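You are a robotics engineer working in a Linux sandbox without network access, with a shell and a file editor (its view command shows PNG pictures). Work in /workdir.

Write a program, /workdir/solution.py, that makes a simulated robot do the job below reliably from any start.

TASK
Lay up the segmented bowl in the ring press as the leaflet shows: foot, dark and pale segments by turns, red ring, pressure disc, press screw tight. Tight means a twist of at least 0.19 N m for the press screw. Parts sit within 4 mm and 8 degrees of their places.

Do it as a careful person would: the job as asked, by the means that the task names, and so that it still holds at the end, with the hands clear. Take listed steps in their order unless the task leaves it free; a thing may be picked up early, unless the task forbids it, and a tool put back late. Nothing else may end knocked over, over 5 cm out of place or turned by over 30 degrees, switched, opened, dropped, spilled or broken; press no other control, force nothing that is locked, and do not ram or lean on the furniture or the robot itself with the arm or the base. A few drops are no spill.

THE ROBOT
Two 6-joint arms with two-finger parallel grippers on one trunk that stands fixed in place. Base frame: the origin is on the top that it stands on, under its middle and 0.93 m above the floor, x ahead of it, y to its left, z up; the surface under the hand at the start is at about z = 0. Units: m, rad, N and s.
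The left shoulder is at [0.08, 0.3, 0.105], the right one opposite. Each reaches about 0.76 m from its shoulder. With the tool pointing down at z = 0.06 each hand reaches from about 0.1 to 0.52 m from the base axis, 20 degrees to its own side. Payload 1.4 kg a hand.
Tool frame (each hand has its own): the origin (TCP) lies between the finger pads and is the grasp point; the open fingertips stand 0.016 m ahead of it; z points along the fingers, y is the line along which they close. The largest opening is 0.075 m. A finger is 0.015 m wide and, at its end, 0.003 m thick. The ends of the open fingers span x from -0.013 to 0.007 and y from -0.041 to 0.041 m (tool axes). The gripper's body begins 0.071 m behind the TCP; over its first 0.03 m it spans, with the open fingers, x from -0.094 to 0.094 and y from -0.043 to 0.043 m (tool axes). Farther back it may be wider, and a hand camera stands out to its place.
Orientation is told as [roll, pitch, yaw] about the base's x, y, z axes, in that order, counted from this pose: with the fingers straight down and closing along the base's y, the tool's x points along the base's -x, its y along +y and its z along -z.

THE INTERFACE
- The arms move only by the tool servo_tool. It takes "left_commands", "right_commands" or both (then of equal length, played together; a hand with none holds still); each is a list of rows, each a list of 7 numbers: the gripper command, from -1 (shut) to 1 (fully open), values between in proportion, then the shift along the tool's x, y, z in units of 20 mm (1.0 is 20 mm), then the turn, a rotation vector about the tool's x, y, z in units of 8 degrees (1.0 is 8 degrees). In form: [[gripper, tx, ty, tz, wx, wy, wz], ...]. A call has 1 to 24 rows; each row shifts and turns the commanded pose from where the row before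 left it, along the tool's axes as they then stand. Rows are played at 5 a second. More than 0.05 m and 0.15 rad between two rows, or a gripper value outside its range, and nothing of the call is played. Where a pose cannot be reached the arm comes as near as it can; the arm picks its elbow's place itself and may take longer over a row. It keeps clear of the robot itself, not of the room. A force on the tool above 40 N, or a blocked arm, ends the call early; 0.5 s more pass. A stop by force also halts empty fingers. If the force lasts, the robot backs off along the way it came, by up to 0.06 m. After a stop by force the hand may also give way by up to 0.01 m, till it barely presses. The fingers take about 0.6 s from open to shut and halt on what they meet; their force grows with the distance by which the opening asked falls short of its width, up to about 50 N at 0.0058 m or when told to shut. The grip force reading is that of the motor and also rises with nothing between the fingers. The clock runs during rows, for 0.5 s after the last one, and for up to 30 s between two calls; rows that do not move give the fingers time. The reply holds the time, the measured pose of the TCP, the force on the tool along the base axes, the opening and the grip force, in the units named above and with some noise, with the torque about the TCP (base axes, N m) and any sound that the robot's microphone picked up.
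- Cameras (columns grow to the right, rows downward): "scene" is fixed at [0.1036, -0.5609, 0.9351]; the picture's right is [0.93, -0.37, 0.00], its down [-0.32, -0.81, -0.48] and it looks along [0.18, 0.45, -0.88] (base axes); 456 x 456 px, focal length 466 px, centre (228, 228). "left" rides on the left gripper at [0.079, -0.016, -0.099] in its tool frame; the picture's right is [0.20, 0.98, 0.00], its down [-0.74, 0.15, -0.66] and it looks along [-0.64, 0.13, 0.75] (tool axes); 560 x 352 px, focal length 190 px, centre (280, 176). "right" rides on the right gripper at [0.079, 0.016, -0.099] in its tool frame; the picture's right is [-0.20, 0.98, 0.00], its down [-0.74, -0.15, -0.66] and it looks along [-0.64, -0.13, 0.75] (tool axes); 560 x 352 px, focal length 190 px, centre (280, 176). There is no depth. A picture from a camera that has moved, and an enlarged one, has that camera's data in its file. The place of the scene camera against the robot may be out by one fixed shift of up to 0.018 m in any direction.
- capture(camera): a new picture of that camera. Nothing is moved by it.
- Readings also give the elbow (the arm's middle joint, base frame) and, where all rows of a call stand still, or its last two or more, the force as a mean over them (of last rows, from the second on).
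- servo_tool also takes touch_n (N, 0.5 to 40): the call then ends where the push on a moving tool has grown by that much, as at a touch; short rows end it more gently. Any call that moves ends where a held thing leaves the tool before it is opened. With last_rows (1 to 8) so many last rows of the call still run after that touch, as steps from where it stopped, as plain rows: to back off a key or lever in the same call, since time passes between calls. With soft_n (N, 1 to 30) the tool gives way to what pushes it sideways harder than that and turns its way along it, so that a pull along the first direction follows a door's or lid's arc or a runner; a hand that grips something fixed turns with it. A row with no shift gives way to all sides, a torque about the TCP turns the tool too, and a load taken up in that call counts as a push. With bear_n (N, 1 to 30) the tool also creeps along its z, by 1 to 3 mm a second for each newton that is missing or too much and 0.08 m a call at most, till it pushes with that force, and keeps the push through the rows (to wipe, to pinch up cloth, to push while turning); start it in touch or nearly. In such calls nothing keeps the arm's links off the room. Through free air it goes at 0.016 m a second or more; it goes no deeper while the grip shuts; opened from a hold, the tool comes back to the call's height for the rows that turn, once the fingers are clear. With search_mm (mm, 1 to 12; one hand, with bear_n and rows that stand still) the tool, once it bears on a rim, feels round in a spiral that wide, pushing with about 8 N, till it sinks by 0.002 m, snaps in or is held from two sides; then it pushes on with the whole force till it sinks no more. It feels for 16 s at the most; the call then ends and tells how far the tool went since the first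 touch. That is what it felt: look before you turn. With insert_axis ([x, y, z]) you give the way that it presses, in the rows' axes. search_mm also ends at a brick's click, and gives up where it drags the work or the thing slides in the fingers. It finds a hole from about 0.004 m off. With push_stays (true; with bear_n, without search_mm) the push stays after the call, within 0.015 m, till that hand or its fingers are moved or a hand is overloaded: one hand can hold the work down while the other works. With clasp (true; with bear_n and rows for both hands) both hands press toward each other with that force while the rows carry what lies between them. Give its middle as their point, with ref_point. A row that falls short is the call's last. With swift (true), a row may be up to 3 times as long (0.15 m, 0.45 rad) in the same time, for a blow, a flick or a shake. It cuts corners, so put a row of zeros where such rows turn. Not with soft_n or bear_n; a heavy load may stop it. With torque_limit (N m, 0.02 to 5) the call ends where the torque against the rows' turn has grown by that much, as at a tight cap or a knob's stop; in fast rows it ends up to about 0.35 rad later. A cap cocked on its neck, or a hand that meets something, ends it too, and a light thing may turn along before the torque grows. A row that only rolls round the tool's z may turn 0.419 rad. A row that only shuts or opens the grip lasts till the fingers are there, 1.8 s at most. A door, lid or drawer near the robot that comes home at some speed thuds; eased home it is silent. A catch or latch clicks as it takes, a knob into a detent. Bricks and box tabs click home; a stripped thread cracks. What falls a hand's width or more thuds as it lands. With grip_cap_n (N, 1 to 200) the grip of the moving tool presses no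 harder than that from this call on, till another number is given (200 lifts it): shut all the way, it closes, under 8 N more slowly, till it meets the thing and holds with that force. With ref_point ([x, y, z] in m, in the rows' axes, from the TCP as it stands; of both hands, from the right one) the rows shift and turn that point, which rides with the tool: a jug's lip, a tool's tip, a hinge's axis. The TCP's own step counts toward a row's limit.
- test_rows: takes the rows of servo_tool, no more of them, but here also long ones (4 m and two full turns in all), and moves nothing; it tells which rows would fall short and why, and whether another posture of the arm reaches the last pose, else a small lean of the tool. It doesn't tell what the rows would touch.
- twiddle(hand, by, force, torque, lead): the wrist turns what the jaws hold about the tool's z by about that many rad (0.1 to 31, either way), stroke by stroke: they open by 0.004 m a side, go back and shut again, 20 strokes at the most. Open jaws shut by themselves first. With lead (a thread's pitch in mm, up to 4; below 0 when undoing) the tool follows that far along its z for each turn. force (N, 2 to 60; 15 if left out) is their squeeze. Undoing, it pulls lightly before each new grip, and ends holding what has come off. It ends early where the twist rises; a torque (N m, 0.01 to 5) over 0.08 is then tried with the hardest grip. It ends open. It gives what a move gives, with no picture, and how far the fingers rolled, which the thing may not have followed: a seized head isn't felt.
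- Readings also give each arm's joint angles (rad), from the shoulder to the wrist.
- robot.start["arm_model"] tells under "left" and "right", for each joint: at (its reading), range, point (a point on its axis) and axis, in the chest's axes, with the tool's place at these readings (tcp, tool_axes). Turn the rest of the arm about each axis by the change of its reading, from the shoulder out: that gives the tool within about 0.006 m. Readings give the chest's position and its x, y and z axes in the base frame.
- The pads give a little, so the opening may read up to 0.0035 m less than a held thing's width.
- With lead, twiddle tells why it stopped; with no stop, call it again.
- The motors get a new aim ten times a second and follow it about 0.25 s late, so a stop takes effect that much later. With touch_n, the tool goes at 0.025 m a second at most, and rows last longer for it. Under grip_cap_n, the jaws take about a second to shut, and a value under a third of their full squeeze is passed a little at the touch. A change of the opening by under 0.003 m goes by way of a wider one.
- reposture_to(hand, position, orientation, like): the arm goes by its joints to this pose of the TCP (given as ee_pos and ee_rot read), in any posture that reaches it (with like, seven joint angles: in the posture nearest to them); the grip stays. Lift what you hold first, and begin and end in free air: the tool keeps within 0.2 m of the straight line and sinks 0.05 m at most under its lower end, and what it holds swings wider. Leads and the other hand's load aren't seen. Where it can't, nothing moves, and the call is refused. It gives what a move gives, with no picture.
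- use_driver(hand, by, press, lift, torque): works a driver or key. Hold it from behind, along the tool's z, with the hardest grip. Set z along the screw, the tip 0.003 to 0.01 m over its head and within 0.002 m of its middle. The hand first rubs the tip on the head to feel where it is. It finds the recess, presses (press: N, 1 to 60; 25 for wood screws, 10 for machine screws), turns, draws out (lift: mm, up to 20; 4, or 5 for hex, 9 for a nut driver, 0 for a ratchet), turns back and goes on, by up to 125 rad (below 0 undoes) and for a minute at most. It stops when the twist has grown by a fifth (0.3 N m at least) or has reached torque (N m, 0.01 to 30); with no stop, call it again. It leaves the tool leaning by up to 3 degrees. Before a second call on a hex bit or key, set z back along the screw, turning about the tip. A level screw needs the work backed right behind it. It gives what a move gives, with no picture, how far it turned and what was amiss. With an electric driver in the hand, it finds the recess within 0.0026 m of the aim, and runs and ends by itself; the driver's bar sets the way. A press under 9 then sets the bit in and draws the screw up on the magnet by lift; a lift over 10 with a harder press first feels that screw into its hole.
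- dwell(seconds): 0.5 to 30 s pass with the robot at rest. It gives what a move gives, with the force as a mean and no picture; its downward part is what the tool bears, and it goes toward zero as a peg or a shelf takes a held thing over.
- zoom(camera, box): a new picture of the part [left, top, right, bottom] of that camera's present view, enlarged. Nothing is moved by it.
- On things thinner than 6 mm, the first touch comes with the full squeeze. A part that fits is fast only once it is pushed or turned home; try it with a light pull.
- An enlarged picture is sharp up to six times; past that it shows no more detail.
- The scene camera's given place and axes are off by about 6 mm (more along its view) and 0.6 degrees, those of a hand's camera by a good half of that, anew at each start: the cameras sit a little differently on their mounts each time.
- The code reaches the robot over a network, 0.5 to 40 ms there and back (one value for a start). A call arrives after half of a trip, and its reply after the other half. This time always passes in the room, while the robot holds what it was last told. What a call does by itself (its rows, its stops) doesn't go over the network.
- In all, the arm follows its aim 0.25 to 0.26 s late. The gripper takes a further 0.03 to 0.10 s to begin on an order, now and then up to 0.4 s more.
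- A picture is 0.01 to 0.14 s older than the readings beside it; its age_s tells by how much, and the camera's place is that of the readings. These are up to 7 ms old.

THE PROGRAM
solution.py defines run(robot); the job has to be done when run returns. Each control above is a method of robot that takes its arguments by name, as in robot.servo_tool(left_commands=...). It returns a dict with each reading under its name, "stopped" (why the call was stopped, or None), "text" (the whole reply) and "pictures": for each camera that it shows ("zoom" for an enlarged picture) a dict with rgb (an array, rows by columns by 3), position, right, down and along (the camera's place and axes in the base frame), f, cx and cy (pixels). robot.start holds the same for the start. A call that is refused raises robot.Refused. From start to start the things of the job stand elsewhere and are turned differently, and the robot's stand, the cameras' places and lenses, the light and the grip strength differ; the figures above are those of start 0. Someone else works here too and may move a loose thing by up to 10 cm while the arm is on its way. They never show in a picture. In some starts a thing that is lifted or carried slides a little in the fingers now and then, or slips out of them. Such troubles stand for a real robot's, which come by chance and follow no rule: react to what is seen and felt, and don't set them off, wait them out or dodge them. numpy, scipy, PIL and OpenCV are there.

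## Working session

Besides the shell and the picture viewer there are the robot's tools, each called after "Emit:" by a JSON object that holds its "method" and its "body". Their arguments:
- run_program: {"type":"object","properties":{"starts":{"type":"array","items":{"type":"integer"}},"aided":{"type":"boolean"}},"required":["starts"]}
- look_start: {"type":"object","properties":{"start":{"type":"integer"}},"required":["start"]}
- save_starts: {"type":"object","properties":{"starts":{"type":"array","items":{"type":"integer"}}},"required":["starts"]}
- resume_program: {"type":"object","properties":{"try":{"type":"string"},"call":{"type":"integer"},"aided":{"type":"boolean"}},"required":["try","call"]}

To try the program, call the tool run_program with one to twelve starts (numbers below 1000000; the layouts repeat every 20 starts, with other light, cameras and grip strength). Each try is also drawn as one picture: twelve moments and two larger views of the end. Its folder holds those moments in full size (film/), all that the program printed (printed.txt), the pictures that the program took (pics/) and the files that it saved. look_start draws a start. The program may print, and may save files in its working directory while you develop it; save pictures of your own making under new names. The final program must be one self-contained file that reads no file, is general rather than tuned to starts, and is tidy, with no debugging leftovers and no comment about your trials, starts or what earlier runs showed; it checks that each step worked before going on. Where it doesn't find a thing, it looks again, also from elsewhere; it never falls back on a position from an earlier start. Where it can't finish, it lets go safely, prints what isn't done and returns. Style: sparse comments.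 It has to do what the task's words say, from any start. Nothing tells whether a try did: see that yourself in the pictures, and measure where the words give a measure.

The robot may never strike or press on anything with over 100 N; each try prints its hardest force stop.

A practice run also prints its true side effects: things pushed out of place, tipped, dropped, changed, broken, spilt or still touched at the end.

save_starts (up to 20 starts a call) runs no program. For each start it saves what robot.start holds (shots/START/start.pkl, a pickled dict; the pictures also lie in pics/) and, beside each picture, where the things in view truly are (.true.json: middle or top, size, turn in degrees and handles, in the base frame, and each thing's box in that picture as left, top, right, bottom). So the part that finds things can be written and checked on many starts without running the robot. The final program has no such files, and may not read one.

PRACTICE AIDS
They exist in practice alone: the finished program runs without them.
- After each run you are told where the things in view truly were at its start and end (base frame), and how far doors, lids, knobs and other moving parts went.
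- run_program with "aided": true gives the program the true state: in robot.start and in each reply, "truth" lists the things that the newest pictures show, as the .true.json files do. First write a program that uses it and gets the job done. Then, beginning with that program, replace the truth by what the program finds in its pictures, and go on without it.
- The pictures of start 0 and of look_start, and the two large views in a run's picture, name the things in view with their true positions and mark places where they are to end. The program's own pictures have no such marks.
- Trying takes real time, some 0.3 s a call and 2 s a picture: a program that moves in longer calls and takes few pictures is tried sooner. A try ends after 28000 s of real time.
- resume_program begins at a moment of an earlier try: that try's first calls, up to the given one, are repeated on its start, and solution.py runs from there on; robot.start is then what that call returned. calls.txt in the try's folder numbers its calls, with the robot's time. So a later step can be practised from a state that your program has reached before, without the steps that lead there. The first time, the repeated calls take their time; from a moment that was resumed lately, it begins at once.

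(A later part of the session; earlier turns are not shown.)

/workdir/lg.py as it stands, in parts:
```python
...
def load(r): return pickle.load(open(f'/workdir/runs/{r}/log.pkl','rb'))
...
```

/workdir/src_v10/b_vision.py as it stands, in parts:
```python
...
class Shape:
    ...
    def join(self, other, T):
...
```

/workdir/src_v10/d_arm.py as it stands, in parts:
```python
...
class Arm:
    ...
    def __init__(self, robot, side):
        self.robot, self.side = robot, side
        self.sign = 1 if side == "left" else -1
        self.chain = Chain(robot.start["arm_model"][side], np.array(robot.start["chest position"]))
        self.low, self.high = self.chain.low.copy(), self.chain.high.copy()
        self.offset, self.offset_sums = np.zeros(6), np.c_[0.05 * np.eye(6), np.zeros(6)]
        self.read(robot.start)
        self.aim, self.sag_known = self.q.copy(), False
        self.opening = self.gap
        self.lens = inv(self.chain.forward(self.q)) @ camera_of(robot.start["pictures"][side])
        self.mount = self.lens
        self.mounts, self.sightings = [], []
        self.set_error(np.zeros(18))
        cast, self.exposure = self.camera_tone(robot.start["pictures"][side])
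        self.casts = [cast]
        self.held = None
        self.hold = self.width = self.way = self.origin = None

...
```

```bash
cd /workdir; ls runs | tail -15; ls runs/039_start252 | head -50; cat sm.sh lg.sh rv.py; wc runs/039_start252/notes.txt
```

```text
038_start218
038_start221
038_start223
039_start213
039_start221
039_start241
039_start242
039_start244
039_start246
039_start248
039_start251
039_start252
039_start254
039_start259
039_start264
calls.txt
check0044.pkl
check0081.pkl
check0112.pkl
check0115.pkl
check0141.pkl
check0169.pkl
check0189.pkl
check0217.pkl
check0245.pkl
check0267.pkl
check0271.pkl
check0297.pkl
check0299.pkl
check0319.pkl
check0347.pkl
check0350.pkl
check0358.pkl
check0366.pkl
check0368.pkl
check0377.pkl
check0380.pkl
check0388.pkl
check0397.pkl
check0407.pkl
check0417.pkl
check0425.pkl
check0433.pkl
check0441.pkl
check0444.pkl
check0448.pkl
check0456.pkl
check0464.pkl
check0468.pkl
check0472.pkl
film
film.png
notes.txt
pics
printed.txt
records.pkl
replies.pkl
solution.py
#!/bin/bash
grep -E "${3:-TROUBLE|SLID|LOST|LOOSENED|SEARCH|NO MOVE|TIGHT|DISC MOVED|PRESS MOVED|stopped|missing|blocked|^gap|Traceback|Error|twists|^tip}" runs/$1/notes.txt | sed -E 's/ segment at//; s/ degrees//' | cut -c1-${2:-130}
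#!/bin/bash
# lg.sh RUN 'start regex' nlines [extra exclude]
grep -vE "laid|CHECK|^press off|^route|^SLID|   tries${4:+|$4}" runs/$1/notes.txt | sed -E 's/ segment at//; s/ degrees//' | sed -n "/$2/,\$p" | head -${3:-30} | cut -c1-135
"""rv.py run n1 n2 ... : draw the recorded model on pictures"""
from dv import *
import sys,os
from PIL import Image
def stream(path):
    out=[]
    with open(path,'rb') as f:
        while True:
            try: out.append(pickle.load(f))
            except Exception: return out
def rundir(r):
    g=sorted(glob.glob('/workdir/runs/*%s'%r)); return g[-1]
_P={}
def picture(run,n):
    if run not in _P:
        ns=[c+1 for c,name,_,_ in stream(run+'/replies.pkl') if name in('capture','zoom')]
        fs=sorted((f for f in glob.glob(run+'/pics/*.png')),key=lambda f:int(os.path.basename(f).split('_')[0]))
        _P[run]=dict(zip(ns,fs[len(fs)-len(ns):]))
    f=_P[run][n]; j=json.load(open(f[:-3]+'json'))
    return dict(rgb=np.array(Image.open(f).convert('RGB')),**{k:j[k] for k in j if k!='rgb'})
KN={k.name:k for k in KINDS}
def getview(run,n,R=None):
    R=R or stream(run+'/records.pkl'); rs=[r for r in R if r['n']==n]
    p=picture(run,n)
    if not rs: return View(p,camera_of(p),np.zeros(2,np.float32)),None
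    r=rs[-1]; v=View(p,r['camera'],r['cast'],r.get('exposure',1.0)); v.number=n
    v.hand=[(hand_shape(r.get('gap',33)),r['hand'])]
    return v,r
def overlay(run,n,R=None,k=2):
    v,r=getview(run,n,R); im=draw(v,[],k,text=str(n))
    if r is None: return im
    items=[(KN[a].shape,T) for a,T,_,_ in r['parts']]+([(PRESS,r['press'])] if r['press'] is not None else [])
    for it,seen in zip(items,[p[2] for p in r['parts']]+[None]):
        draw(v,[it],k,[o for o in items if o is not it],im,(0,255,0) if seen else (0,255,255) if seen is None else (255,255,0))
    return im
if __name__=='__main__':
    run=rundir(sys.argv[1]); R=stream(run+'/records.pkl'); ns=[min((r["n"] for r in R),key=lambda n:abs(n-int(a))) for a in sys.argv[2:]]
    show([overlay(run,n,R) for n in ns],2 if len(ns)<=4 else 3,0.55 if len(ns)<=4 else 0.42)
  623  5628 29652 runs/039_start252/notes.txt
```

```bash
cd /workdir; grep -vE "laid|CHECK|^press off|^route|   tries" runs/039_start252/notes.txt | sed -E 's/ segment at//; s/ degrees//' | awk '/^MOVE/{c++} c>=8' | head -90 | cut -c1-150; sed -n 304,442p src/g_job.py
```

```text
MOVE 219 217 walnut 0 left [333.6 180.3 24.2 -0.6 -0.2 -90.2] 7 2.74 False
found 221 screw [494.1 198.8 110.4 -0.7 -0.7 30.6] 0.597 1
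near 223 0.832 1 [-0.4 0.2 0.1 -0.1 0.1 -0.1]
near 225 0.857 1 [-1.5 0.5 0.2 -0.4 1.0 0.1]
grasp off [-0.0 0.9 -0.5 -0.1 0.0 -0.3]
hold 229 0.807 0.989 [1.8 -0.1 0.2 0.3 -0.6 0.1] gap 0.0318
in hand [1.8 -0.1 0.2 0.3 -0.6 0.1]
hold 231 0.827 0.978 [-0.0 -0.0 0.0 -0.2 0.3 -0.2] gap 0.0318
press 231 (0.586 0.811 280)
way down [0.0 5.5 9.5 0.0 0.0 0.0]
hold 233 0.833 0.978 [-0.3 -0.1 0.2 0.1 0.1 0.1] gap 0.0318
press 233 (0.573 0.865 289)
steer [0.6 -0.6 -2.6 0.2 0.4 -0.3]
hold 235 0.792 0.968 [-0.5 -0.0 0.3 0.1 0.3 0.0] gap 0.0318
press 235 (0.544 0.858 330)
steer [-1.1 -0.1 -0.5 0.4 0.6 0.1]
hold 238 0.802 0.978 [0.5 -0.0 -0.3 -0.4 -0.2 -0.1] gap 0.0318
press 238 (0.537 0.844 352)
steer [-0.9 1.8 -1.3 -0.2 0.3 0.3]
hold 242 0.709 0.981 [0.3 0.2 -0.8 0.9 -1.2 0.5] gap 0.0318
press 242 (0.549 0.858 360)
seat [0.7 -0.1 -0.7 1.1 -0.9 0.4] (1.1 -0.6 2)
press 246 (0.563 0.881 318)
MOVE 246 245 maple 45 left [438.6 347.0 15.6 -14.5 3.0 -38.7] 6 1.68 False
found 248 maple [438.1 342.6 12.9 1.3 -1.3 -38.3] 0.813 1
near 252 0.804 1 [-1.7 1.8 0.2 0.6 1.1 0.6]
near 255 0.774 0.991 [1.1 -1.1 -0.3 -0.0 0.0 -0.3]
grasp off [-0.1 -0.2 0.9 -0.1 0.1 0.0]
hold 259 0.777 1 [0.1 -0.0 0.8 -0.0 1.7 0.6] gap 0.0319
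in hand [0.1 -0.0 0.8 -0.0 1.7 0.6]
stopped left stopped in row 9 (left hand): the held thing left the tool; the comman ()
TROUBLE 260 the part has slipped out
LOST maple [439.5 339.9 42.8 0.7 1.2 -38.7]
found 264 maple [574.0 411.3 19.5 -1.8 0.8 17.3] 0.587 0
press 267 (0.624 0.837 742)
MOVE 271 267 maple 45 left [574.0 411.3 19.5 -1.8 0.8 17.3] 7 3.36 False
found 272 maple [569.4 403.7 25.5 73.2 51.0 -40.5] 0.521 1
TROUBLE 271 the part lies otherwise than thought
MOVE 276 271 maple 45 left [324.1 344.7 12.0 0.3 -0.5 56.5] 7 4.07 False
found 274 maple [559.4 398.6 16.1 -3.2 18.9 32.2] 0.695 1
near 276 0.649 0.965 [-0.9 -0.3 0.2 0.4 -0.1 -0.4]
near 279 0.624 0.93 [-0.2 -0.1 -0.2 -0.2 -0.1 -0.5]
grasp off [1.3 0.4 1.5 -0.6 0.4 -0.3]
hold 282 0.649 0.967 [1.2 -0.2 1.7 -0.2 -0.3 0.1] gap 0.032
SLID 282 0.649 [1.2 -0.2 1.7 -0.2 -0.3 0.1]
in hand [1.2 -0.2 1.7 -0.2 -0.3 0.1]
hold 284 0.835 0.967 [-0.8 0.1 0.7 0.2 1.3 0.3] gap 0.032
press 284 (0.592 0.83 271)
way down [-0.0 5.5 9.5 0.0 0.0 0.0]
hold 286 0.777 0.967 [0.2 -0.0 -0.1 -0.3 0.0 -0.2] gap 0.032
press 286 (0.62 0.877 261)
steer [-0.3 -0.7 -0.6 -0.0 0.3 -0.6]
hold 288 0.754 1 [-0.1 -0.0 0.2 0.2 -0.2 0.2] gap 0.032
press 288 (0.589 0.853 306)
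steer [-0.5 0.4 0.7 0.3 0.0 0.3]
hold 290 0.75 0.967 [-0.1 0.1 0.0 0.2 0.0 0.1] gap 0.032
press 290 (0.576 0.854 343)
steer [0.4 1.0 0.3 0.1 -0.2 0.5]
   slide (0.0871 1.54 -0.0644)
hold 294 0.754 0.976 [0.7 0.1 -0.3 0.1 -0.0 0.0] gap 0.032
press 294 (0.577 0.861 360)
seat [-0.3 -0.8 0.2 0.4 0.2 0.1] (-0.8 0.4 -0.8)
press 298 (0.577 0.865 297)
MOVE 298 297 walnut 90 left [383.0 161.9 24.3 -0.1 -0.4 84.7] 5 1.6 False
found 300 walnut [371.1 117.4 18.3 16.3 7.1 87.1] 0.694 0
found 300 screw [493.1 200.6 111.6 -0.4 1.7 30.6] 0.612 1
gone 300 walnut [383.0 161.9 24.3 -0.1 -0.4 84.7]
TROUBLE 299 the part is not where it was
MOVE 301 299 walnut 90 left [371.1 117.4 18.3 16.3 7.1 87.1] 16 2.56 [250.0 30.0 24.2 0.0 0.0 90.0]
near 304 0.805 0.983 [-2.3 -2.4 -1.6 -9.6 2.8 3.1]
near 307 0.81 0.983 [-0.1 -0.4 -0.5 -0.7 1.1 0.4]
grasp off [-0.4 -0.7 0.1 0.2 -0.2 0.0]
hold 311 0.823 0.978 [1.5 0.0 0.1 0.3 0.2 0.5] gap 0.0322
in hand [1.5 0.0 0.1 0.3 0.2 0.5]
hold 313 0.861 1 [-0.0 0.0 -0.1 0.0 0.0 0.0] gap 0.0322
set down [0.0 -0.1 -0.5 0.1 -0.2 0.1]
MOVE 327 319 walnut 90 right [250.8 30.8 24.1 0.6 0.2 89.6] 5 1.13 False
near 325 0.783 0.965 [-0.2 0.3 -0.0 -0.1 0.7 0.0]
near 327 0.772 0.983 [0.2 -0.1 -0.2 -0.0 -1.5 -0.0]
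grasp off [0.6 0.2 0.2 -0.2 0.4 -0.0]
hold 331 0.782 0.963 [0.1 0.0 1.3 1.5 0.8 -0.1] gap 0.0323
in hand [0.1 0.0 1.3 1.5 0.8 -0.1]
hold 333 0.807 0.963 [-0.0 0.0 0.1 0.5 0.5 0.6] gap 0.0323
press 333 (0.572 0.782 426)
way down [-0.4 5.5 9.5 0.0 0.0 0.0]
hold 335 0.804 0.975 [-0.1 0.0 0.0 -0.6 -0.2 -0.5] gap 0.0323
press 335 (0.56 0.765 422)
steer [-0.4 -1.4 -2.1 -0.8 0.2 -0.7]
hold 337 0.741 0.97 [0.1 0.1 -0.4 -0.3 -2.5 -0.2] gap 0.0323
press 337 (0.582 0.831 360)
            self.look_at_hold(arm)
        self.scene.observe(arm.look(), part)
        if T is not arm.origin and clearance(part.kind.shape, T, self.scene.items(T, [part])) < 0.002:
            raise Trouble("the place is not free")
        self.carry(arm, shift(z=0.005) @ T)
        self.carry(arm, shift(z=-0.002) @ T, 0.003, learn=0)
        note("set down", millis(inv(T) @ part.T))  # dev
        self.release(arm, arm.width + 0.01)
        self.scene.observe(arm.look())
        part.failures = max(0, part.failures - 1)

    # ------------------------------------------------------------ laying up

    def goals(self, place):
        T = self.scene.press @ place.T
        return [T @ turn(z=angle) for angle in np.arange(0, 2 * math.pi - 1e-6, place.kind.period)]

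    def steer(self, arm, target, within, rounds=2, **options):
        """Brings the held part to a pose by sight, to within the given distances along its axes. Returns the miss."""
        for _ in range(rounds):
            self.look_at_hold(arm, True)
            note("steer", millis(inv(target) @ arm.held.T))  # dev
            for tries in range(5):
                miss = twist_of(inv(target) @ arm.held.T)
                if miss[2] > 0.007:
                    raise Trouble("something is in the way")
                if (abs(miss[:3]) < within).all() and norm(miss[3:]) < 1.5 * DEG:
                    break
                self.carry(arm, target, 0.004, **options)
            note("   tries", tries, millis(inv(target) @ arm.held.T))  # dev
            if tries == 0:
                break
        return twist_of(inv(target) @ arm.held.T)

    def over_place(self, arm, place, offset):
        """Takes the held part over its place. Returns the pose in which it is to be laid."""
        found = self.planner.best_goal(arm, arm.held, self.goals(place), inv(arm.hold), arm.width, 0.5 * DEG)
        if not found:
            raise Trouble("the part cannot be laid as it is held")
        self.travel_over(arm, found[0] @ pose(offset) @ inv(arm.hold), 0.015)
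        self.check_grip(arm)
        if not self.look_at_hold(arm, True):
            self.rise(arm, 0.03)
            if not self.look_at_hold(arm, True):
                raise Trouble("the press cannot be made out")
        return min(self.goals(place), key=lambda T: norm(rotvec(inv(T) @ found[0])))

    def lower_foot(self, arm, goal):
        """Tilted, the near side of the foot's bore dips beside the bush and is then pushed up to it."""
        away = unit(np.r_[goal[:2, 3] - arm.chain.base[:2], 0])

        def at(out, up, tilt):
            return pose(goal[:3, 3] + away * out + UP * up, rot(np.cross(away, UP) * tilt * DEG) @ goal[:3, :3])

        self.carry(arm, at(-0.0027, 0.008, 6))
        self.steer(arm, at(-0.0027, 0.008, 6), (0.0007, 0.0007, 0.0015))
        for stage in ((-0.0027, 0.0025, 6), (0.004, 0.0015, 6), (0.001, -0.002, 0)):
            self.carry(arm, at(*stage), 0.002, learn=0)
            note("   nest", millis(inv(at(0, 0, 0)) @ arm.held.T), away @ (arm.held.T - goal)[:3, 3] * 1000)  # dev

    def way_down(self, part, goal):
        """Where a segment, outside its place, comes down with room from its neighbours."""
        laid = [other.item for other in self.scene.parts if other.goal]
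        spots = {x: goal @ shift(x, WAY_IN[part.kind], 0.0095) for x in np.linspace(-0.002, 0.002, 11)}
        return spots[max(spots, key=lambda x: min(clearance(part.kind.shape, spots[x], laid), 0.0025) - 0.1 * abs(x))]

    def lower_segment(self, arm, goal, attempt):
        """A segment comes in from outside, above the fence or pin, so that it wedges in between its neighbours."""
        goal = goal @ shift(-LEEWAY)
        outside = self.way_down(arm.held, goal)
        note("way down", millis(inv(goal) @ outside))  # dev
        if not attempt:
            self.carry(arm, outside @ shift(z=0.0205))
            miss = self.steer(arm, outside @ shift(z=0.0205), (0.001, 0.0015, 0.003), 1)
            if abs(miss[0]) > 0.003 or abs(miss[1]) > 0.005:
                raise Trouble("the hand does not come to rest over the place")
        self.carry(arm, outside, 0.005)
        self.steer(arm, outside, (0.001, 0.002, 0.0015), 1)
        inward = -0.001 * attempt
        self.carry(arm, goal @ shift(0, inward, 0.0095), 0.003, learn=0)
        self.steer(arm, goal @ shift(0, inward, 0.0095), (0.001, 0.0008, 0.002), 1, learn=0)
        self.carry(arm, goal @ shift(0, inward, -0.0015), 0.003, learn=0)
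        push = np.array([0, inward])
        for _ in range(3):
            miss = twist_of(inv(goal) @ arm.held.T)
            if miss[2] > 0.0025 or norm(miss[:2]) < 0.0015:
                return
            note("   slide", miss[:3] * 1000)  # dev
            push = np.clip(push - 0.8 * miss[:2], -0.005, 0.005)
            self.carry(arm, goal @ shift(*push, 0.0003), 0.002, learn=0)

    def lower_disc(self, arm, goal):
        self.carry(arm, goal @ shift(z=0.004))
        self.steer(arm, goal @ shift(z=0.004), (0.0006, 0.0006, 0.0015))
        self.carry(arm, goal @ shift(z=-0.001), 0.003, learn=0)

    def lay(self, arm, place):
        part, kind = arm.held, place.kind
        goal = self.over_place(arm, place, (0, WAY_IN.get(kind, 0.0), 0.030))
        for attempt in range(5):
            if kind is FOOT:
                self.lower_foot(arm, goal)
            elif kind is DISC:
                self.lower_disc(arm, goal)
            else:
                self.lower_segment(arm, goal, attempt)
            self.look_at_hold(arm, True)
            miss = twist_of(inv(goal) @ part.T)
            note("seat", millis(inv(goal) @ part.T), arm.force)  # dev
            if miss[2] < 0.0025 and norm(miss[:2]) < (0.0012 if kind is DISC else 0.0022) + 0.0002 * attempt:
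                break
            self.carry(arm, shift(z=0.0095 - miss[2]) @ part.T, 0.004)
        else:
            raise Trouble("the part does not go into its place")
        part.goal, place.part = place, part
        self.release(arm, arm.width + 0.007)
        self.inspect(arm)

    def measure(self, view, place):
        """How far the part in a place is off (shift and turn), or None if the picture does not show that."""
        part, others = place.part, self.scene.items(but=[place.part])
        goal = min(self.goals(place), key=lambda T: norm(rotvec(inv(T) @ part.T)))
        level = pose((*part.T[:2, 3], goal[2, 3]), rot(UP * yaw_of(part.T)))
        fit = Fit(view, part.kind.shape, level, spread((1.5, 1.5, 0.3), (0.4, 0.4, 2)), others, reaches=(7, 4, 3))
        if fit.count > 24 and fit.score < 0.7:
            free = Fit(view, part.kind.shape, part.T, spread(2, 3), others, reaches=(9, 4, 3))
            if free.score > max(fit.score + 0.15, 0.55) and free.T[2, 3] > goal[2, 3]:
                fit = free
        if fit.count <= 24 or fit.cover <= 0.6:
            return None
        part.take(fit, view)
        miss = twist_of(inv(goal) @ part.T)
        if part.kind is DISC:
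            miss[5] = 0
        note("   laid", view.number, place.name, fit.score, fit.count, miss[:3] * 1000, miss[3:] / DEG)  # dev
        return miss

    def inspect(self, arm):
        """Measures the parts that have been laid. Returns how far they are off, by place."""
```

```bash
cd /workdir; python rv.py 039_start252 259 264 272 274; sed -n 255,272p runs/039_start252/calls.txt | cut -c1-200; grep -vE "laid|CHECK|^press off|^route|   tries" runs/039_start252/notes.txt | sed -E 's/ segment at//; s/ degrees//' | sed -n '/^MOVE .* 347 /,$p' | head -90 | cut -c1-150
```

```text
255 257.1 s servo_tool
256 258.5 s servo_tool
257 259.8 s servo_tool
258 259.8 s zoom
259 262.4 s servo_tool
260 263.1 s servo_tool
261 264.0 s servo_tool
262 266.1 s servo_tool
263 266.1 s capture
264 268.9 s servo_tool
265 270.7 s servo_tool
266 270.7 s zoom
267 270.8 s capture
268 273.2 s servo_tool
269 275.6 s servo_tool
270 276.5 s servo_tool
271 276.5 s capture
272 279.0 s servo_tool
MOVE 357 347 maple 135 left [559.4 398.6 16.1 -3.2 18.9 32.2] 9 6.82 [250.0 30.0 24.2 0.0 0.0 0.0]
found 351 maple [569.2 403.3 22.3 82.5 66.5 -39.0] 0.51 1
TROUBLE 350 the part lies otherwise than thought
MOVE 363 350 maple 135 left [569.2 403.3 22.3 82.5 66.5 -39.0] 48 6.65 [445.2 273.0 32.1 142.3 48.3 -38.9]
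found 357 maple [573.8 416.9 27.3 -31.0 -23.8 13.5] 0.538 1
TROUBLE 358 the part is not where it was
MOVE 373 358 maple 135 left [573.8 416.9 27.3 -31.0 -23.8 13.5] 153 11.3 [250.0 30.0 24.2 0.0 0.0 0.0]
found 363 maple [571.8 408.9 22.7 12.5 -32.7 16.9] 0.52 1
found 367 maple [571.1 403.9 19.0 -11.9 38.5 37.1] 0.539 1
TROUBLE 366 the part is not where it was
MOVE 389 366 maple 135 left [571.1 403.9 19.0 -11.9 38.5 37.1] 42 9.53 [450.2 273.3 32.1 -120.1 105.3 52.1]
found 369 maple [572.3 420.1 20.3 26.5 -6.4 152.8] 0.436 1
found 369 maple [402.9 -112.6 17.7 9.0 -5.7 -77.3] 0.882 0
TROUBLE 368 the part lies otherwise than thought
MOVE 396 368 maple 135 left [572.3 420.1 20.3 26.5 -6.4 152.8] 182 15.8 [250.0 30.0 24.2 0.0 0.0 90.0]
found 376 maple [574.0 416.8 26.8 -30.2 -24.0 13.0] 0.505 1
found 378 maple [560.6 414.9 35.3 -25.7 14.8 13.6] 0.452 1
TROUBLE 377 the part is not where it was
MOVE 410 377 maple 135 left [560.6 414.9 35.3 -25.7 14.8 13.6] 159 19.6 [250.0 30.0 24.2 0.0 0.0 0.0]
found 381 maple [570.0 411.4 20.0 64.5 68.6 -35.5] 0.477 1
TROUBLE 380 the part lies otherwise than thought
MOVE 418 380 maple 135 left [570.0 411.4 20.0 64.5 68.6 -35.5] 118 18.7 [445.2 273.0 32.1 142.3 48.3 -38.9]
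TROUBLE 388 the part is not where it was
MOVE 427 388 maple 135 left [569.9 410.8 22.6 64.3 71.5 -34.9] 108 20.8 [445.2 273.0 32.1 142.3 48.3 -38.9]
TROUBLE 397 the part is not where it was
MOVE 440 397 maple 135 left [573.0 406.5 24.1 77.0 77.5 -41.5] 48 28.8 [445.2 273.0 32.1 142.3 48.3 -38.9]
found 400 maple [566.1 402.4 26.3 80.3 61.5 -39.8] 0.545 1
found 404 maple [571.9 407.2 22.9 76.7 59.0 -48.7] 0.462 1
TROUBLE 407 the part is not where it was
MOVE 454 407 maple 135 left [571.9 407.2 22.9 76.7 59.0 -48.7] 48 30.7 [445.2 273.0 32.1 142.3 48.3 -38.9]
found 410 maple [570.8 411.6 19.5 65.0 64.8 -34.8] 0.476 1
found 414 maple [574.5 409.4 21.7 10.5 -40.6 17.9] 0.608 1
found 418 maple [568.3 404.4 16.2 -3.2 32.2 31.5] 0.498 1
TROUBLE 417 the part is not where it was
MOVE 468 417 maple 135 left [568.3 404.4 16.2 -3.2 32.2 31.5] 47 23.7 [445.2 267.0 32.1 25.5 29.1 -36.1]
found 422 maple [574.6 408.5 21.6 9.0 -35.0 19.8] 0.636 1
TROUBLE 425 the part is not where it was
MOVE 481 425 maple 135 left [574.6 408.5 21.6 9.0 -35.0 19.8] 5 26.4 False
found 430 maple [566.6 404.9 28.9 66.9 58.0 -47.8] 0.446 1
found 432 maple [574.6 400.3 24.4 41.4 -16.6 20.6] 0.455 1
found 434 maple [567.3 403.8 17.2 -3.2 32.1 31.8] 0.508 1
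TROUBLE 433 the part is not where it was
MOVE 496 433 maple 135 left [567.3 403.8 17.2 -3.2 32.1 31.8] 46 27.7 [446.7 270.2 32.1 155.8 10.2 -48.2]
TROUBLE 441 the part is not where it was
MOVE 509 441 maple 135 left [571.7 407.8 15.6 -1.8 26.1 23.5] 160 35.8 [250.0 30.0 24.2 0.0 0.0 0.0]
found 445 maple [568.9 410.0 27.9 73.9 60.5 -23.8] 0.611 1
TROUBLE 444 the part lies otherwise than thought
MOVE 517 444 maple 135 left [568.9 410.0 27.9 73.9 60.5 -23.8] 117 33.5 [445.2 267.0 32.1 25.5 29.1 -36.1]
near 449 0.32 0.468 [-0.1 -0.6 -1.7 0.2 1.4 0.0]
TROUBLE 448 the part is not where it was
MOVE 522 448 maple 135 left [566.7 407.2 26.9 73.4 58.7 -22.4] 107 35.5 [445.2 267.0 32.1 25.5 29.1 -36.1]
TROUBLE 456 the part is not where it was
MOVE 532 456 maple 135 left [568.1 409.4 31.3 73.0 60.0 -25.6] 47 43.5 [445.2 267.0 32.1 25.5 29.1 -36.1]
found 459 maple [566.3 405.1 25.5 81.7 56.4 -38.2] 0.564 1
found 461 maple [564.6 401.8 27.3 68.8 53.8 -43.6] 0.535 1
near 465 0.365 0.505 [2.0 -0.2 -0.8 -0.7 -3.8 1.2]
TROUBLE 464 the part is not where it was
MOVE 543 464 maple 135 left [562.8 404.0 29.9 66.8 51.8 -43.1] 47 45.5 [425.2 267.0 32.1 25.5 29.1 -36.1]
near 469 0.354 0.523 [2.9 -1.2 -1.5 0.5 -2.3 2.5]
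TROUBLE 468 the part is not where it was
MOVE 547 468 maple 135 left [561.0 403.4 32.0 64.9 50.8 -43.3] 47 47.5 [425.2 267.0 32.1 25.5 29.1 -36.1]
near 473 0.347 0.486 [1.7 -2.2 -0.8 0.5 -2.9 2.7]
TROUBLE 472 the part is not where it was
MOVE 552 472 maple 135 left [560.3 404.4 32.5 65.1 49.2 -42.0] 47 49.5 [425.2 267.0 32.1 25.5 29.1 -36.1]
near 477 0.341 0.477 [2.4 -0.7 -1.6 0.6 -1.7 2.5]
TROUBLE 476 the part is not where it was
```

View /workdir/v/a.png

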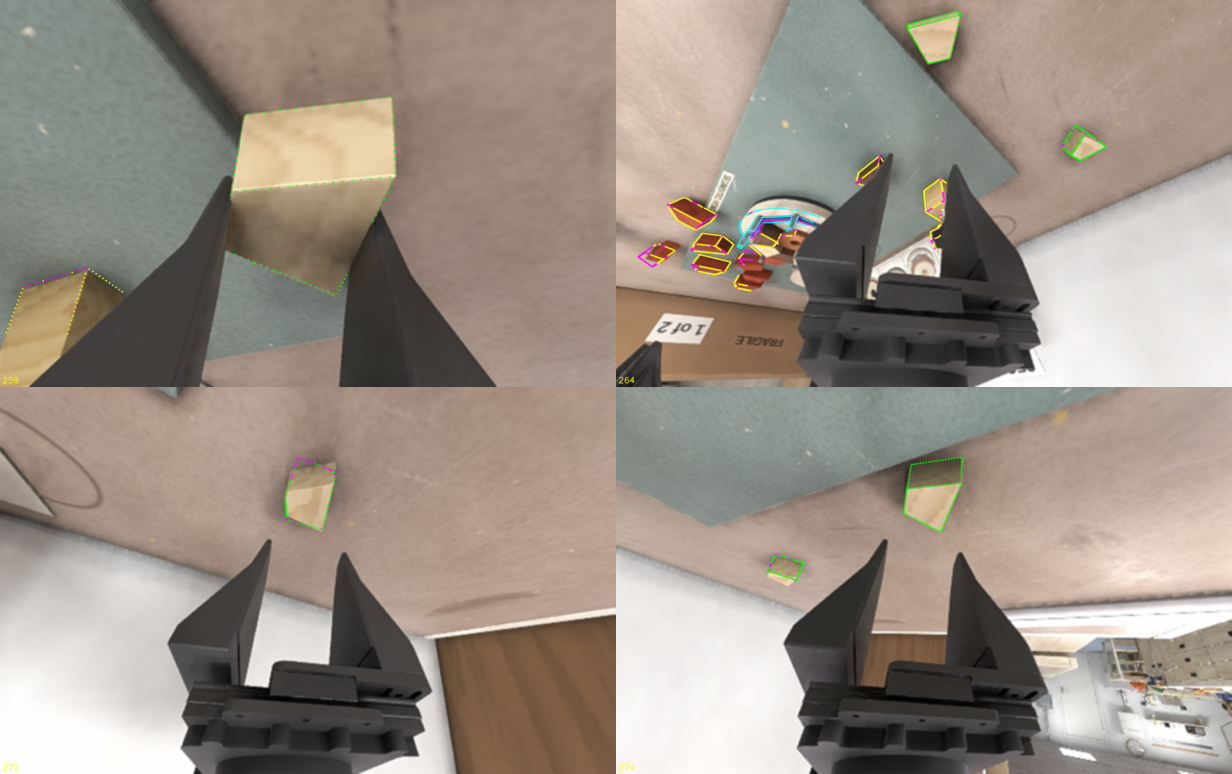

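```bash
cd /workdir; ls shots | head -50 | tr '\n' ' '; python - <<'E'
import json,glob
for s in range(20):
    fs=glob.glob(f'shots/{s}/**/*scene*.true.json',recursive=True)+glob.glob(f'shots/{s}/*scene*.true.json')
    if not fs: print(s,'none'); continue
    j=json.load(open(fs[0]))
    if s==0: print(json.dumps(j)[:1500])
    break
E
cat src/c_things.py | sed -n 1,237p
```

```text
0 1 10 1000 1001 1002 1003 1004 1005 1006 1007 1008 1009 1010 1011 1012 1013 1014 1015 1016 1017 1018 1019 1020 1021 1022 1023 1024 1025 1026 1027 1028 1029 1030 1031 1032 1033 1034 1035 1036 1037 1038 1039 1040 1041 1042 1043 1044 1045 1046 {"time_s": 0.0, "things": [{"name": "eight-sided bowl foot", "centre": [0.443, 0.14, 0.018], "size": [0.057, 0.057, 0.012], "yaw": 93.0, "tilt": 0, "foot_top_z": [0.012, 0.024], "box": [243, 126, 268, 147]}, {"name": "walnut bowl segment", "centre": [0.188, 0.055, 0.013], "size": [0.051, 0.033, 0.025], "yaw": 101.0, "tilt": 0, "foot_top_z": [0.0, 0.025], "box": [159, 185, 179, 207]}, {"name": "maple bowl segment", "centre": [0.265, 0.23, 0.025], "size": [0.051, 0.033, 0.025], "yaw": -90.0, "tilt": 0, "foot_top_z": [0.012, 0.037], "box": [170, 117, 187, 137]}, {"name": "walnut bowl segment", "centre": [0.227, 0.344, 0.025], "size": [0.051, 0.033, 0.025], "yaw": -139.0, "tilt": 0, "foot_top_z": [0.012, 0.037], "box": [142, 94, 161, 113]}, {"name": "maple bowl segment", "centre": [0.29, 0.141, 0.025], "size": [0.051, 0.033, 0.025], "yaw": -2.0, "tilt": 0, "foot_top_z": [0.012, 0.037], "box": [187, 141, 206, 161]}, {"name": "walnut bowl segment", "centre": [0.335, 0.23, 0.025], "size": [0.051, 0.033, 0.025], "yaw": -90.0, "tilt": 0, "foot_top_z": [0.012, 0.037], "box": [196, 110, 213, 130]}, {"name": "maple bowl segment", "centre": [0.335, 0.315, 0.025], "size":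 [0.051, 0.033, 0.025], "yaw": -90.0, "tilt": 0, "foot_top_z": [0.012, 0.037], "box": [185, 87, 202, 107]}, {"name": "walnut bowl segment", "centre": [0.405, 0.236, 0.025], "size": [0.051, 0.033, 0.025], "yaw": -90.0, "tilt": 0, "foot_top_z": [0.012, 0.037], "box": [220, 101, 237, 120]}, {"name": "maple bowl segment", "cen
# ---------------------------------------------------------------- the things

MAT_TOP = 0.012
PRESS_TOP = 0.042
COURSE = 0.025
FOOT_THICK = 0.012
SPIGOT, PLATE, HUB = 0.007, 0.009, 0.018
BUSH = 0.0048
SCREW_NECK, SCREW_TIP = 0.0194, 0.1005
TIP = 0.0143
OPEN = 0.075


def press_shape():
    """Origin in the middle of the base's top, x toward a flat of the fence."""
    shape = Shape("fence", 0.003)
    shape.prism(ngon(0.09156, 32, 0.096), -0.018, 0, bottom=False, walls=False, tinted=False)
    inner, crest, outer = ngon(0.0625, 8), ngon(0.064, 8), ngon(0.0698, 8)
    shape.loop(outer, 0.0068)
    for i in range(8):
        out = np.r_[unit(outer[i] + outer[i - 1]), 0]
        for line, z, faces in ((outer, 0, (out, -UP)), (inner, 0, (-out, -UP)),
                               (inner, 0.005, (-out, UP - out)), (crest, 0.0068, (UP, UP - out))):
            shape.edge((*line[i - 1], z), (*line[i], z), *faces)
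        shape.solid(np.array([(*line[j], z) for j in (i - 1, i) for line, z in
                              ((inner, 0), (inner, 0.005), (crest, 0.0068), (outer, 0.0068), (outer, 0))]))
        pin = unit(outer[i]) * 0.0784
        shape.prism(ngon(0.004, 16) + pin, 0, 0.030, smooth=True, top=False, bottom=False, tinted=False)
        shape.loop(ngon(0.0035, 8) + pin, 0.0312, tinted=False)
    shape.prism(ngon(0.0089, 16), 0, BUSH, smooth=True, tinted=False)
    shape.loop(ngon(0.00535, 16), BUSH, outward=-1, tinted=False)
    return shape


def segment_shape(material, inner, outer):
    """Origin in the middle, y outward. The edges are eased a little."""
    half = (outer - inner) / 2 - 0.00016
    short, long = (apothem * math.tan(22.5 * DEG) - 0.0004 for apothem in (inner, outer))
    outline = np.array([(-short, -half), (short, -half), (long, half), (-long, half)])
    return Shape(material).prism(outline, 0.00035 - COURSE / 2, COURSE / 2 - 0.00035)


def bored_shape(material, outline, height, bore):
    shape = Shape(material).prism(outline, -height / 2, height / 2)
    shape.loop(ngon(bore, 16), height / 2, outward=-1, tinted=False)
    return shape


def disc_shape():
    """Origin in the middle of the hub."""
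    shape = Shape("hub", 0.003).prism(ngon(0.0199, 24), -HUB / 2, HUB / 2, smooth=True)
    shape.loop(ngon(0.00534, 12), HUB / 2, outward=-1, tinted=False)
    shape.step = 0.005
    shape.prism(ngon(0.068, 48), -HUB / 2 - PLATE, -HUB / 2, walls=False, tinted=False)
    return shape.solid(slab(ngon(0.02, 8), -HUB / 2 - PLATE - SPIGOT, -HUB / 2 - PLATE))


def screw_shape():
    """Origin in the middle of the knob, z from the tip to the knob, x toward a lobe."""
    angle = np.arange(72) * 5 * DEG
    radius = 0.0225 + 0.002 * np.cos(6 * angle)
    shape = Shape("black").prism(radius[:, None] * np.c_[np.cos(angle), np.sin(angle)], -0.0072, 0.0072, smooth=True)
    shape.prism(ngon(0.0115, 16), -SCREW_NECK, -0.0072, smooth=True, top=False)
    shape.step = 0.003
    shape.prism(ngon(0.0047, 16), 0.003 - SCREW_TIP, -SCREW_NECK, smooth=True, top=False, bottom=False, tinted=False)
    shape.loop(ngon(0.0027, 16), -SCREW_TIP, -1, tinted=False)
    return shape


@functools.cache
def hand_shape(gap_mm):
    """Fingers, gripper body, wrist and camera in the tool frame."""
    shape = Shape("black", 0.0015)
    sections = [(TIP, -0.0064, 0.0061, 0.0026), (-0.0153, -0.0275, 0.0083, 0.0062),
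                (-0.040, -0.045, 0.0094, 0.0154), (-0.071, -0.067, 0.011, 0.034)]
    for side in (1, -1):
        pad, out = np.array([0, side * gap_mm / 2000, 0]), np.array([0.0, side, 0])
        rings = [box((back, front), (0, side * thick), (z,)) + pad for z, back, front, thick in sections]
        for low, high in zip(rings, rings[1:]):
            shape.solid(np.vstack([low, high]))
        shape.edge(rings[0][2], rings[0][0], -out, UP)
        shape.edge(rings[0][0], pad + (-0.0379, 0, -0.03), -out, (-0.8, 0, 0.6))
        shape.edge(rings[0][3], rings[1][3], (1, 0, 0), out + 0.3 * UP)
        shape.edge(rings[1][3], rings[2][3], (1, 0, 0), out + (-0.3, 0, 0.8))
    return shape


@functools.cache
def hand_bulk(gap_mm):
    shape = Shape()
    for hull in hand_shape(gap_mm).hulls:
        shape.solid(hull)
    shape.solid(np.vstack([box((-0.045, 0.009), (-gap_mm / 2000 - 0.012, gap_mm / 2000 + 0.012), (-0.032,)),
                           box((-0.096, 0.011), (-0.046, 0.046), (-0.064, -0.101))]))
    shape.solid(box((-0.09, 0.0), (-0.048, 0.048), (-0.22, -0.101)))
    shape.solid(np.vstack([box((0.064, 0.1), (-0.034, 0.034), (-0.122, -0.082)),
                           box((0,), (-0.02, 0.02), (-0.14, -0.11))]))
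    return shape


def grip_from_above(top, depth, yaw, pitch):
    """Tool pose whose fingers reach `depth` below the height `top`, centred on the z axis."""
    R = rot((0, 0, yaw)) @ rot((0, -pitch, 0)) @ TOOL_DOWN
    front = np.array([(0.0061, 0, TIP), (0.0083, 0, -0.0153)]) @ R.T
    back = np.array([(-0.0064, 0, TIP), (-0.0379, 0, -0.03)]) @ R.T
    level = min(front[0, 2], back[0, 2]) + depth
    middle = sum(a + (b - a) * (level - a[2]) / (b[2] - a[2]) for a, b in (front, back)) / 2
    return pose(top * UP - middle, R)


class Grip:
    """A way to hold a part: the tool's pose G in the part's frame, the width held, and how awkward it is.

    The hand comes to it turned by `slant`, to which the part gives way. A grip that is not `final` serves
    only to set the part down elsewhere, turned like one of `rests` if it is meant to fall over.
    """

    def __init__(self, G, width, cost, final=True, rests=(), slant=0.0):
        self.G, self.width, self.cost, self.final, self.rests = G, width, cost, final, rests
        self.way_in = G @ shift(z=0.007) @ turn(x=slant) @ shift(z=-0.007)


def grips_from_above(top, depth, width, yaws, pitches):
    return [Grip(grip_from_above(top, depth, yaw * DEG, pitch * DEG), width, ((pitch - 8) / 22) ** 2)
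            for yaw in yaws for pitch in pitches]


def grips_on_edge(shape, slants):
    """Grips across a segment that stands on a side, to lean it until it falls flat."""
    grips = []
    for way, slant in itertools.product((0, 180, 112.5, -112.5), slants):
        stand = turn(z=-way * DEG) @ turn(x=90 * DEG)
        top = (shape.corners @ stand[:3, 2]).max()
        rests = [(turn(x=lean * DEG) @ inv(stand))[:3, :3] for lean in (52, -52)]
        for grip in grips_from_above(top, 0.022 if way % 180 else 0.014, COURSE, (0, 180), range(-16, 49, 16)):
            grips.append(Grip(stand @ grip.G, COURSE, grip.cost + abs(slant) / 7, False, rests, slant * DEG))
    return grips


def spare_grips(shape):
    """Grips for a segment in an awkward spot: slanted ones, and those between a mitre and the corner opposite."""
    grips = grips_on_edge(shape, (-14, 14))
    for yaw in (0, 180, 67.5, -67.5, 112.5, -112.5):
        corners = shape.corners @ rot(UP * yaw * DEG)
        low, high = corners[corners[:, 1].argmin()], corners[corners[:, 1].argmax()]
        along = 0.0 if yaw % 180 == 0 else min(low[0], high[0], key=abs)
        middle = turn(z=yaw * DEG) @ shift(along, (low[1] + high[1]) / 2)
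        plain = grips_from_above(COURSE / 2, 0.014, high[1] - low[1], (0,), range(-28, 57, 12))
        for grip, slant in itertools.product(plain, (0, -14, 14)):
            cost = grip.cost + 0.5 * (yaw % 180 != 0) + abs(slant) / 7
            grips.append(Grip(middle @ grip.G, grip.width, cost, False, slant=slant * DEG))
    return grips


class Kind:
    """A kind of part: its shape, the ways it may lie and the ways to hold it.

    `lying` lists rotations from upright with the height of what the part then rests on.
    """

    def __init__(self, name, shape, count, period, lying, grips=(), spares=(), two_sided=False):
        self.name, self.shape, self.count = name, shape, count
        self.period = self.symmetry = period * DEG
        self.grips, self.spares, self.two_sided = list(grips), list(spares), two_sided
        self.body = Shape().solid(shape.hulls[0])
        self.rotations = np.array([R for R, _ in lying])
        self.heights = np.array([ground - (shape.corners @ R[2]).min() for R, ground in lying])
        self.tilts = np.arccos(np.clip(self.rotations[:, 2, 2], -1, 1))
        self.rests = [np.eye(3)]
        self.lift = self.rise = 0.03


def headings(R, ground, span, step):
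    return [(rot((0, 0, yaw * DEG)) @ R, ground) for yaw in range(0, span, step)]


def flat_or_tilted(period):
    lying = headings(np.eye(3), MAT_TOP, period, 15)
    for tilt, way in itertools.product((18, 36), range(0, period, 45)):
        axis = np.array([math.cos(way * DEG), math.sin(way * DEG), 0])
        lying += headings(rot(axis * tilt * DEG), 0.002, 360, 15)
    return lying


def segment_kind(name, count, inner, outer, depth):
    lying = flat_or_tilted(360)
    for way in (0, 180, 112.5):
        lying += headings(rot((-90 * DEG, 0, 0)) @ rot((0, 0, way * DEG)), MAT_TOP / 2, 360, 15)
    shape = segment_shape(name, inner, outer)
    grips = grips_from_above(COURSE / 2, depth, outer - inner, (0, 180), range(-32, 41, 8))
    return Kind(name, shape, count, 360, lying, grips + grips_on_edge(shape, (0,)), spare_grips(shape), two_sided=True)


def knob_grip(yaw, pitch):
    return turn(z=yaw) @ turn(y=-pitch) @ pose(R=TOOL_DOWN) @ shift(0.005, 0, 0.002)


def screw_kind():
    shape = screw_shape()
    lying = headings(np.eye(3), MAT_TOP + 0.001, 60, 15)
    rests = [rot((0, 79 * DEG, 0)) @ rot((0, 0, roll * DEG)) for roll in range(0, 360, 30)]
    for R in rests[:2]:
        lying += headings(R, MAT_TOP, 360, 15)
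    grips, spares = [], []
    for yaw, pitch in itertools.product(range(0, 360, 15), (32, 40, 48, 56, 70, 85)):
        askew = abs(wrap(yaw, 60)) / 30
        G, width, cost = knob_grip(yaw * DEG, pitch * DEG), 0.045 + 0.004 * askew, ((pitch - 38) / 16) ** 2 + askew
        grips.append(Grip(G, width, cost, pitch < 60))
        spares.append(Grip(knob_grip(yaw * DEG, -pitch * DEG), width, 0.5 + askew, False))
    for grip in grips_from_above(0.005, 0.012, 0.0095, (0, 180), range(-48, 49, 12)):
        G = shift(z=-0.048) @ turn(y=90 * DEG) @ grip.G
        if clearance(hand_bulk(24), G, [(Shape().solid(shape.hulls[0]), np.eye(4))]) > 0.004:
            spares += [Grip(turn(z=yaw * DEG) @ G, grip.width, grip.cost / 3 + 1, False) for yaw in range(0, 360, 15)]
    kind = Kind("screw", shape, 1, 15, lying, grips, spares)
    kind.rests, kind.lift, kind.rise, kind.symmetry = rests[1::2], 0.065, 0.1, 60 * DEG
    return kind


PRESS = press_shape()
# Round the press: the leaflet behind it and the clutter at both ends of the table.
KEEP_OUT = [Shape().solid(np.array([(x, y, z) for y in (-0.25, 0.25) for x, z in
                                    ((0.225, -0.05), (0.29, 0.2), (0.33, 0.2), (0.33, -0.05))]))]
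KEEP_OUT += [Shape().solid(box((-0.25, 0.25), (0.6 * side, 0.63 * side), (-0.05, 0.2))) for side in (1, -1)]
# The robot's own trunk and the stands of its arms.
STANDS = [(Shape().solid(box((-0.08, 0.04), (-0.06, 0.06), (0, 0.4))), np.eye(4))]
STANDS += [(Shape().solid(slab(ngon(0.03, 8), 0, 0.13)), shift(0.08, 0.3 * side)) for side in (1, -1)]
WALNUT = segment_kind("walnut", 4, 0.029, 0.062, 0.009)
MAPLE = segment_kind("maple", 4, 0.029, 0.062, 0.009)
RED = segment_kind("red", 8, 0.042, 0.074, 0.012)
FOOT = Kind("foot", bored_shape("foot", ngon(0.0284, 8), FOOT_THICK - 0.0004, 0.0093), 1, 45, flat_or_tilted(45),
            grips_from_above(FOOT_THICK / 2, 0.009, 0.057, range(0, 360, 45), range(-24, 33, 8)), two_sided=True)
DISC = Kind("disc", disc_shape(), 1, 15, [(np.eye(3), MAT_TOP)],
            grips_from_above(HUB / 2, 0.013, 0.040, range(0, 360, 15), range(-8, 41, 8)))
BLOCK = Kind("block", bored_shape("maple", ngon(0.0198, 4), 0.0496, 0.0055), 1, 90,
             headings(np.eye(3), MAT_TOP, 90, 15))
SCREW = screw_kind()
KINDS = [FOOT, WALNUT, MAPLE, RED, DISC, BLOCK, SCREW]
```

```bash
cd /workdir; python rv.py 039_start252 369 350 351 445
```

```text
(no output)
```

View /workdir/v/a.png

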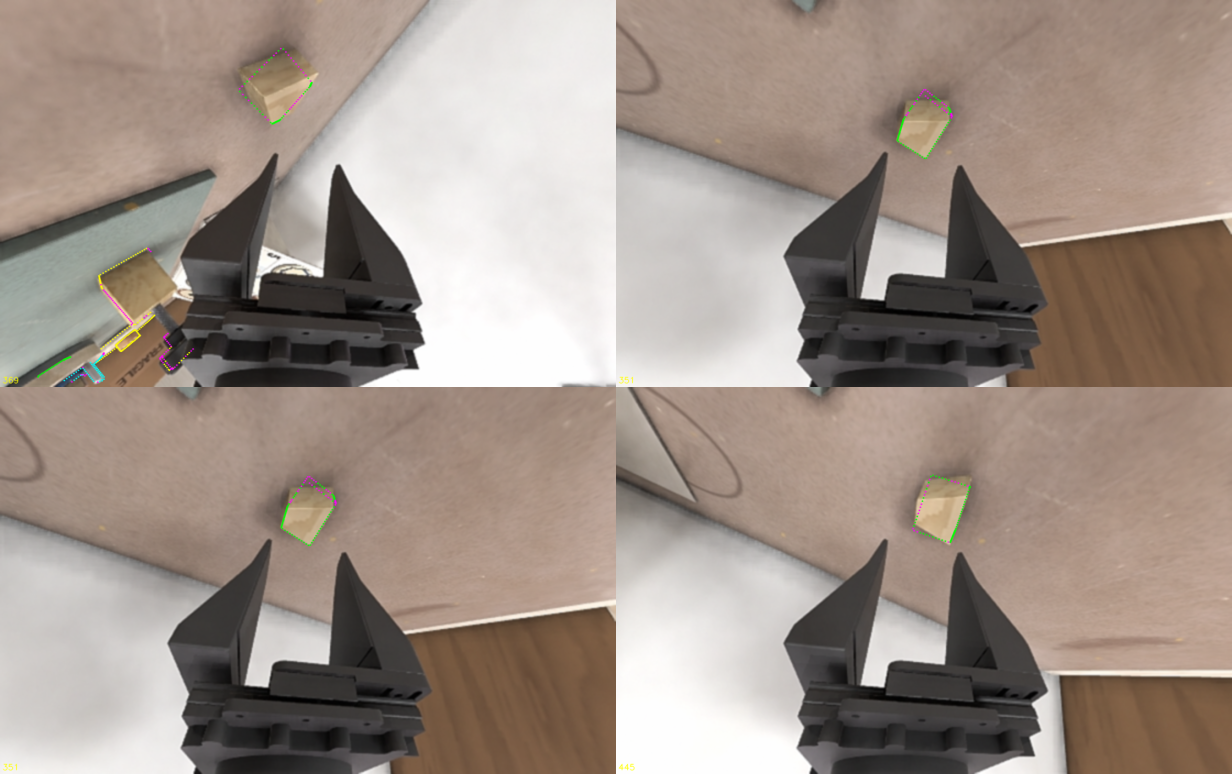

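```bash
cd /workdir; python - <<'E'
import json,glob
for s in range(20):
    fs=glob.glob(f'shots/{s}/**/*scene*.true.json',recursive=True)
    j=json.load(open(fs[0]))
    out=[]
    for t in j['things']:
        n=t['name']
        if any(k in n for k in('segment','foot','disc','screw')): continue
        out.append(f"{n[:14]} {t.get('centre')} {t.get('size')} {t.get('yaw')}")
    print(s,' | '.join(out)[:330])
E
ls shots/12/ shots/12/*
```

```text
0 
1 
2 
3 
4 
5 
6 
7 
8 
9 
10 
11 
12 
13 
14 
15 
16 
17 
18 
19 
shots/12/start.pkl

shots/12/:
pics
start.pkl

shots/12/pics:
000_left.json
000_left.png
000_left.true.json
000_right.json
000_right.png
000_right.true.json
000_scene.json
000_scene.png
000_scene.true.json
```

```bash
cd /workdir; python - <<'E'
import json,glob,cv2,numpy as np
from PIL import Image
j=json.load(open('shots/12/pics/000_scene.true.json'))
print(j.keys(), sorted({t['name'] for t in j['things']}))
ims=[]
xs=np.arange(0.0,0.9,0.003); ys=np.arange(0.8,-0.8,-0.003)
for s in (0,3,5,7,9,12,14,17):
    c=json.load(open(f'shots/{s}/pics/000_scene.json')); im=np.array(Image.open(f'shots/{s}/pics/000_scene.png').convert('RGB'))
    X,Y=np.meshgrid(xs[::-1],ys,indexing='ij'); P=np.stack([X,Y,0*X],-1)-np.array(c['position'])
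    z=P@np.array(c['along']); u=P@np.array(c['right'])/z*c['f']+c['cx']; v=P@np.array(c['down'])/z*c['f']+c['cy']
    o=cv2.remap(im,u.astype('f4'),v.astype('f4'),cv2.INTER_LINEAR)
    for x in (0.575,0.68):
        r=int((xs[-1]-x)/0.003); o[r,::4]=(255,0,0)
    t=json.load(open(f'shots/{s}/pics/000_scene.true.json'))['things']
    cv2.putText(o,str(s),(5,20),0,0.6,(255,255,0),2)
    ims.append(o)
g=np.vstack([np.hstack(ims[i:i+2]) for i in range(0,8,2)])
Image.fromarray(g).save('v/a.png'); print(g.shape)
E
```

```text
dict_keys(['time_s', 'things']) ['eight-sided bowl foot', 'maple bowl segment', 'red bowl segment', 'walnut bowl segment']
(1200, 1068, 3)
```

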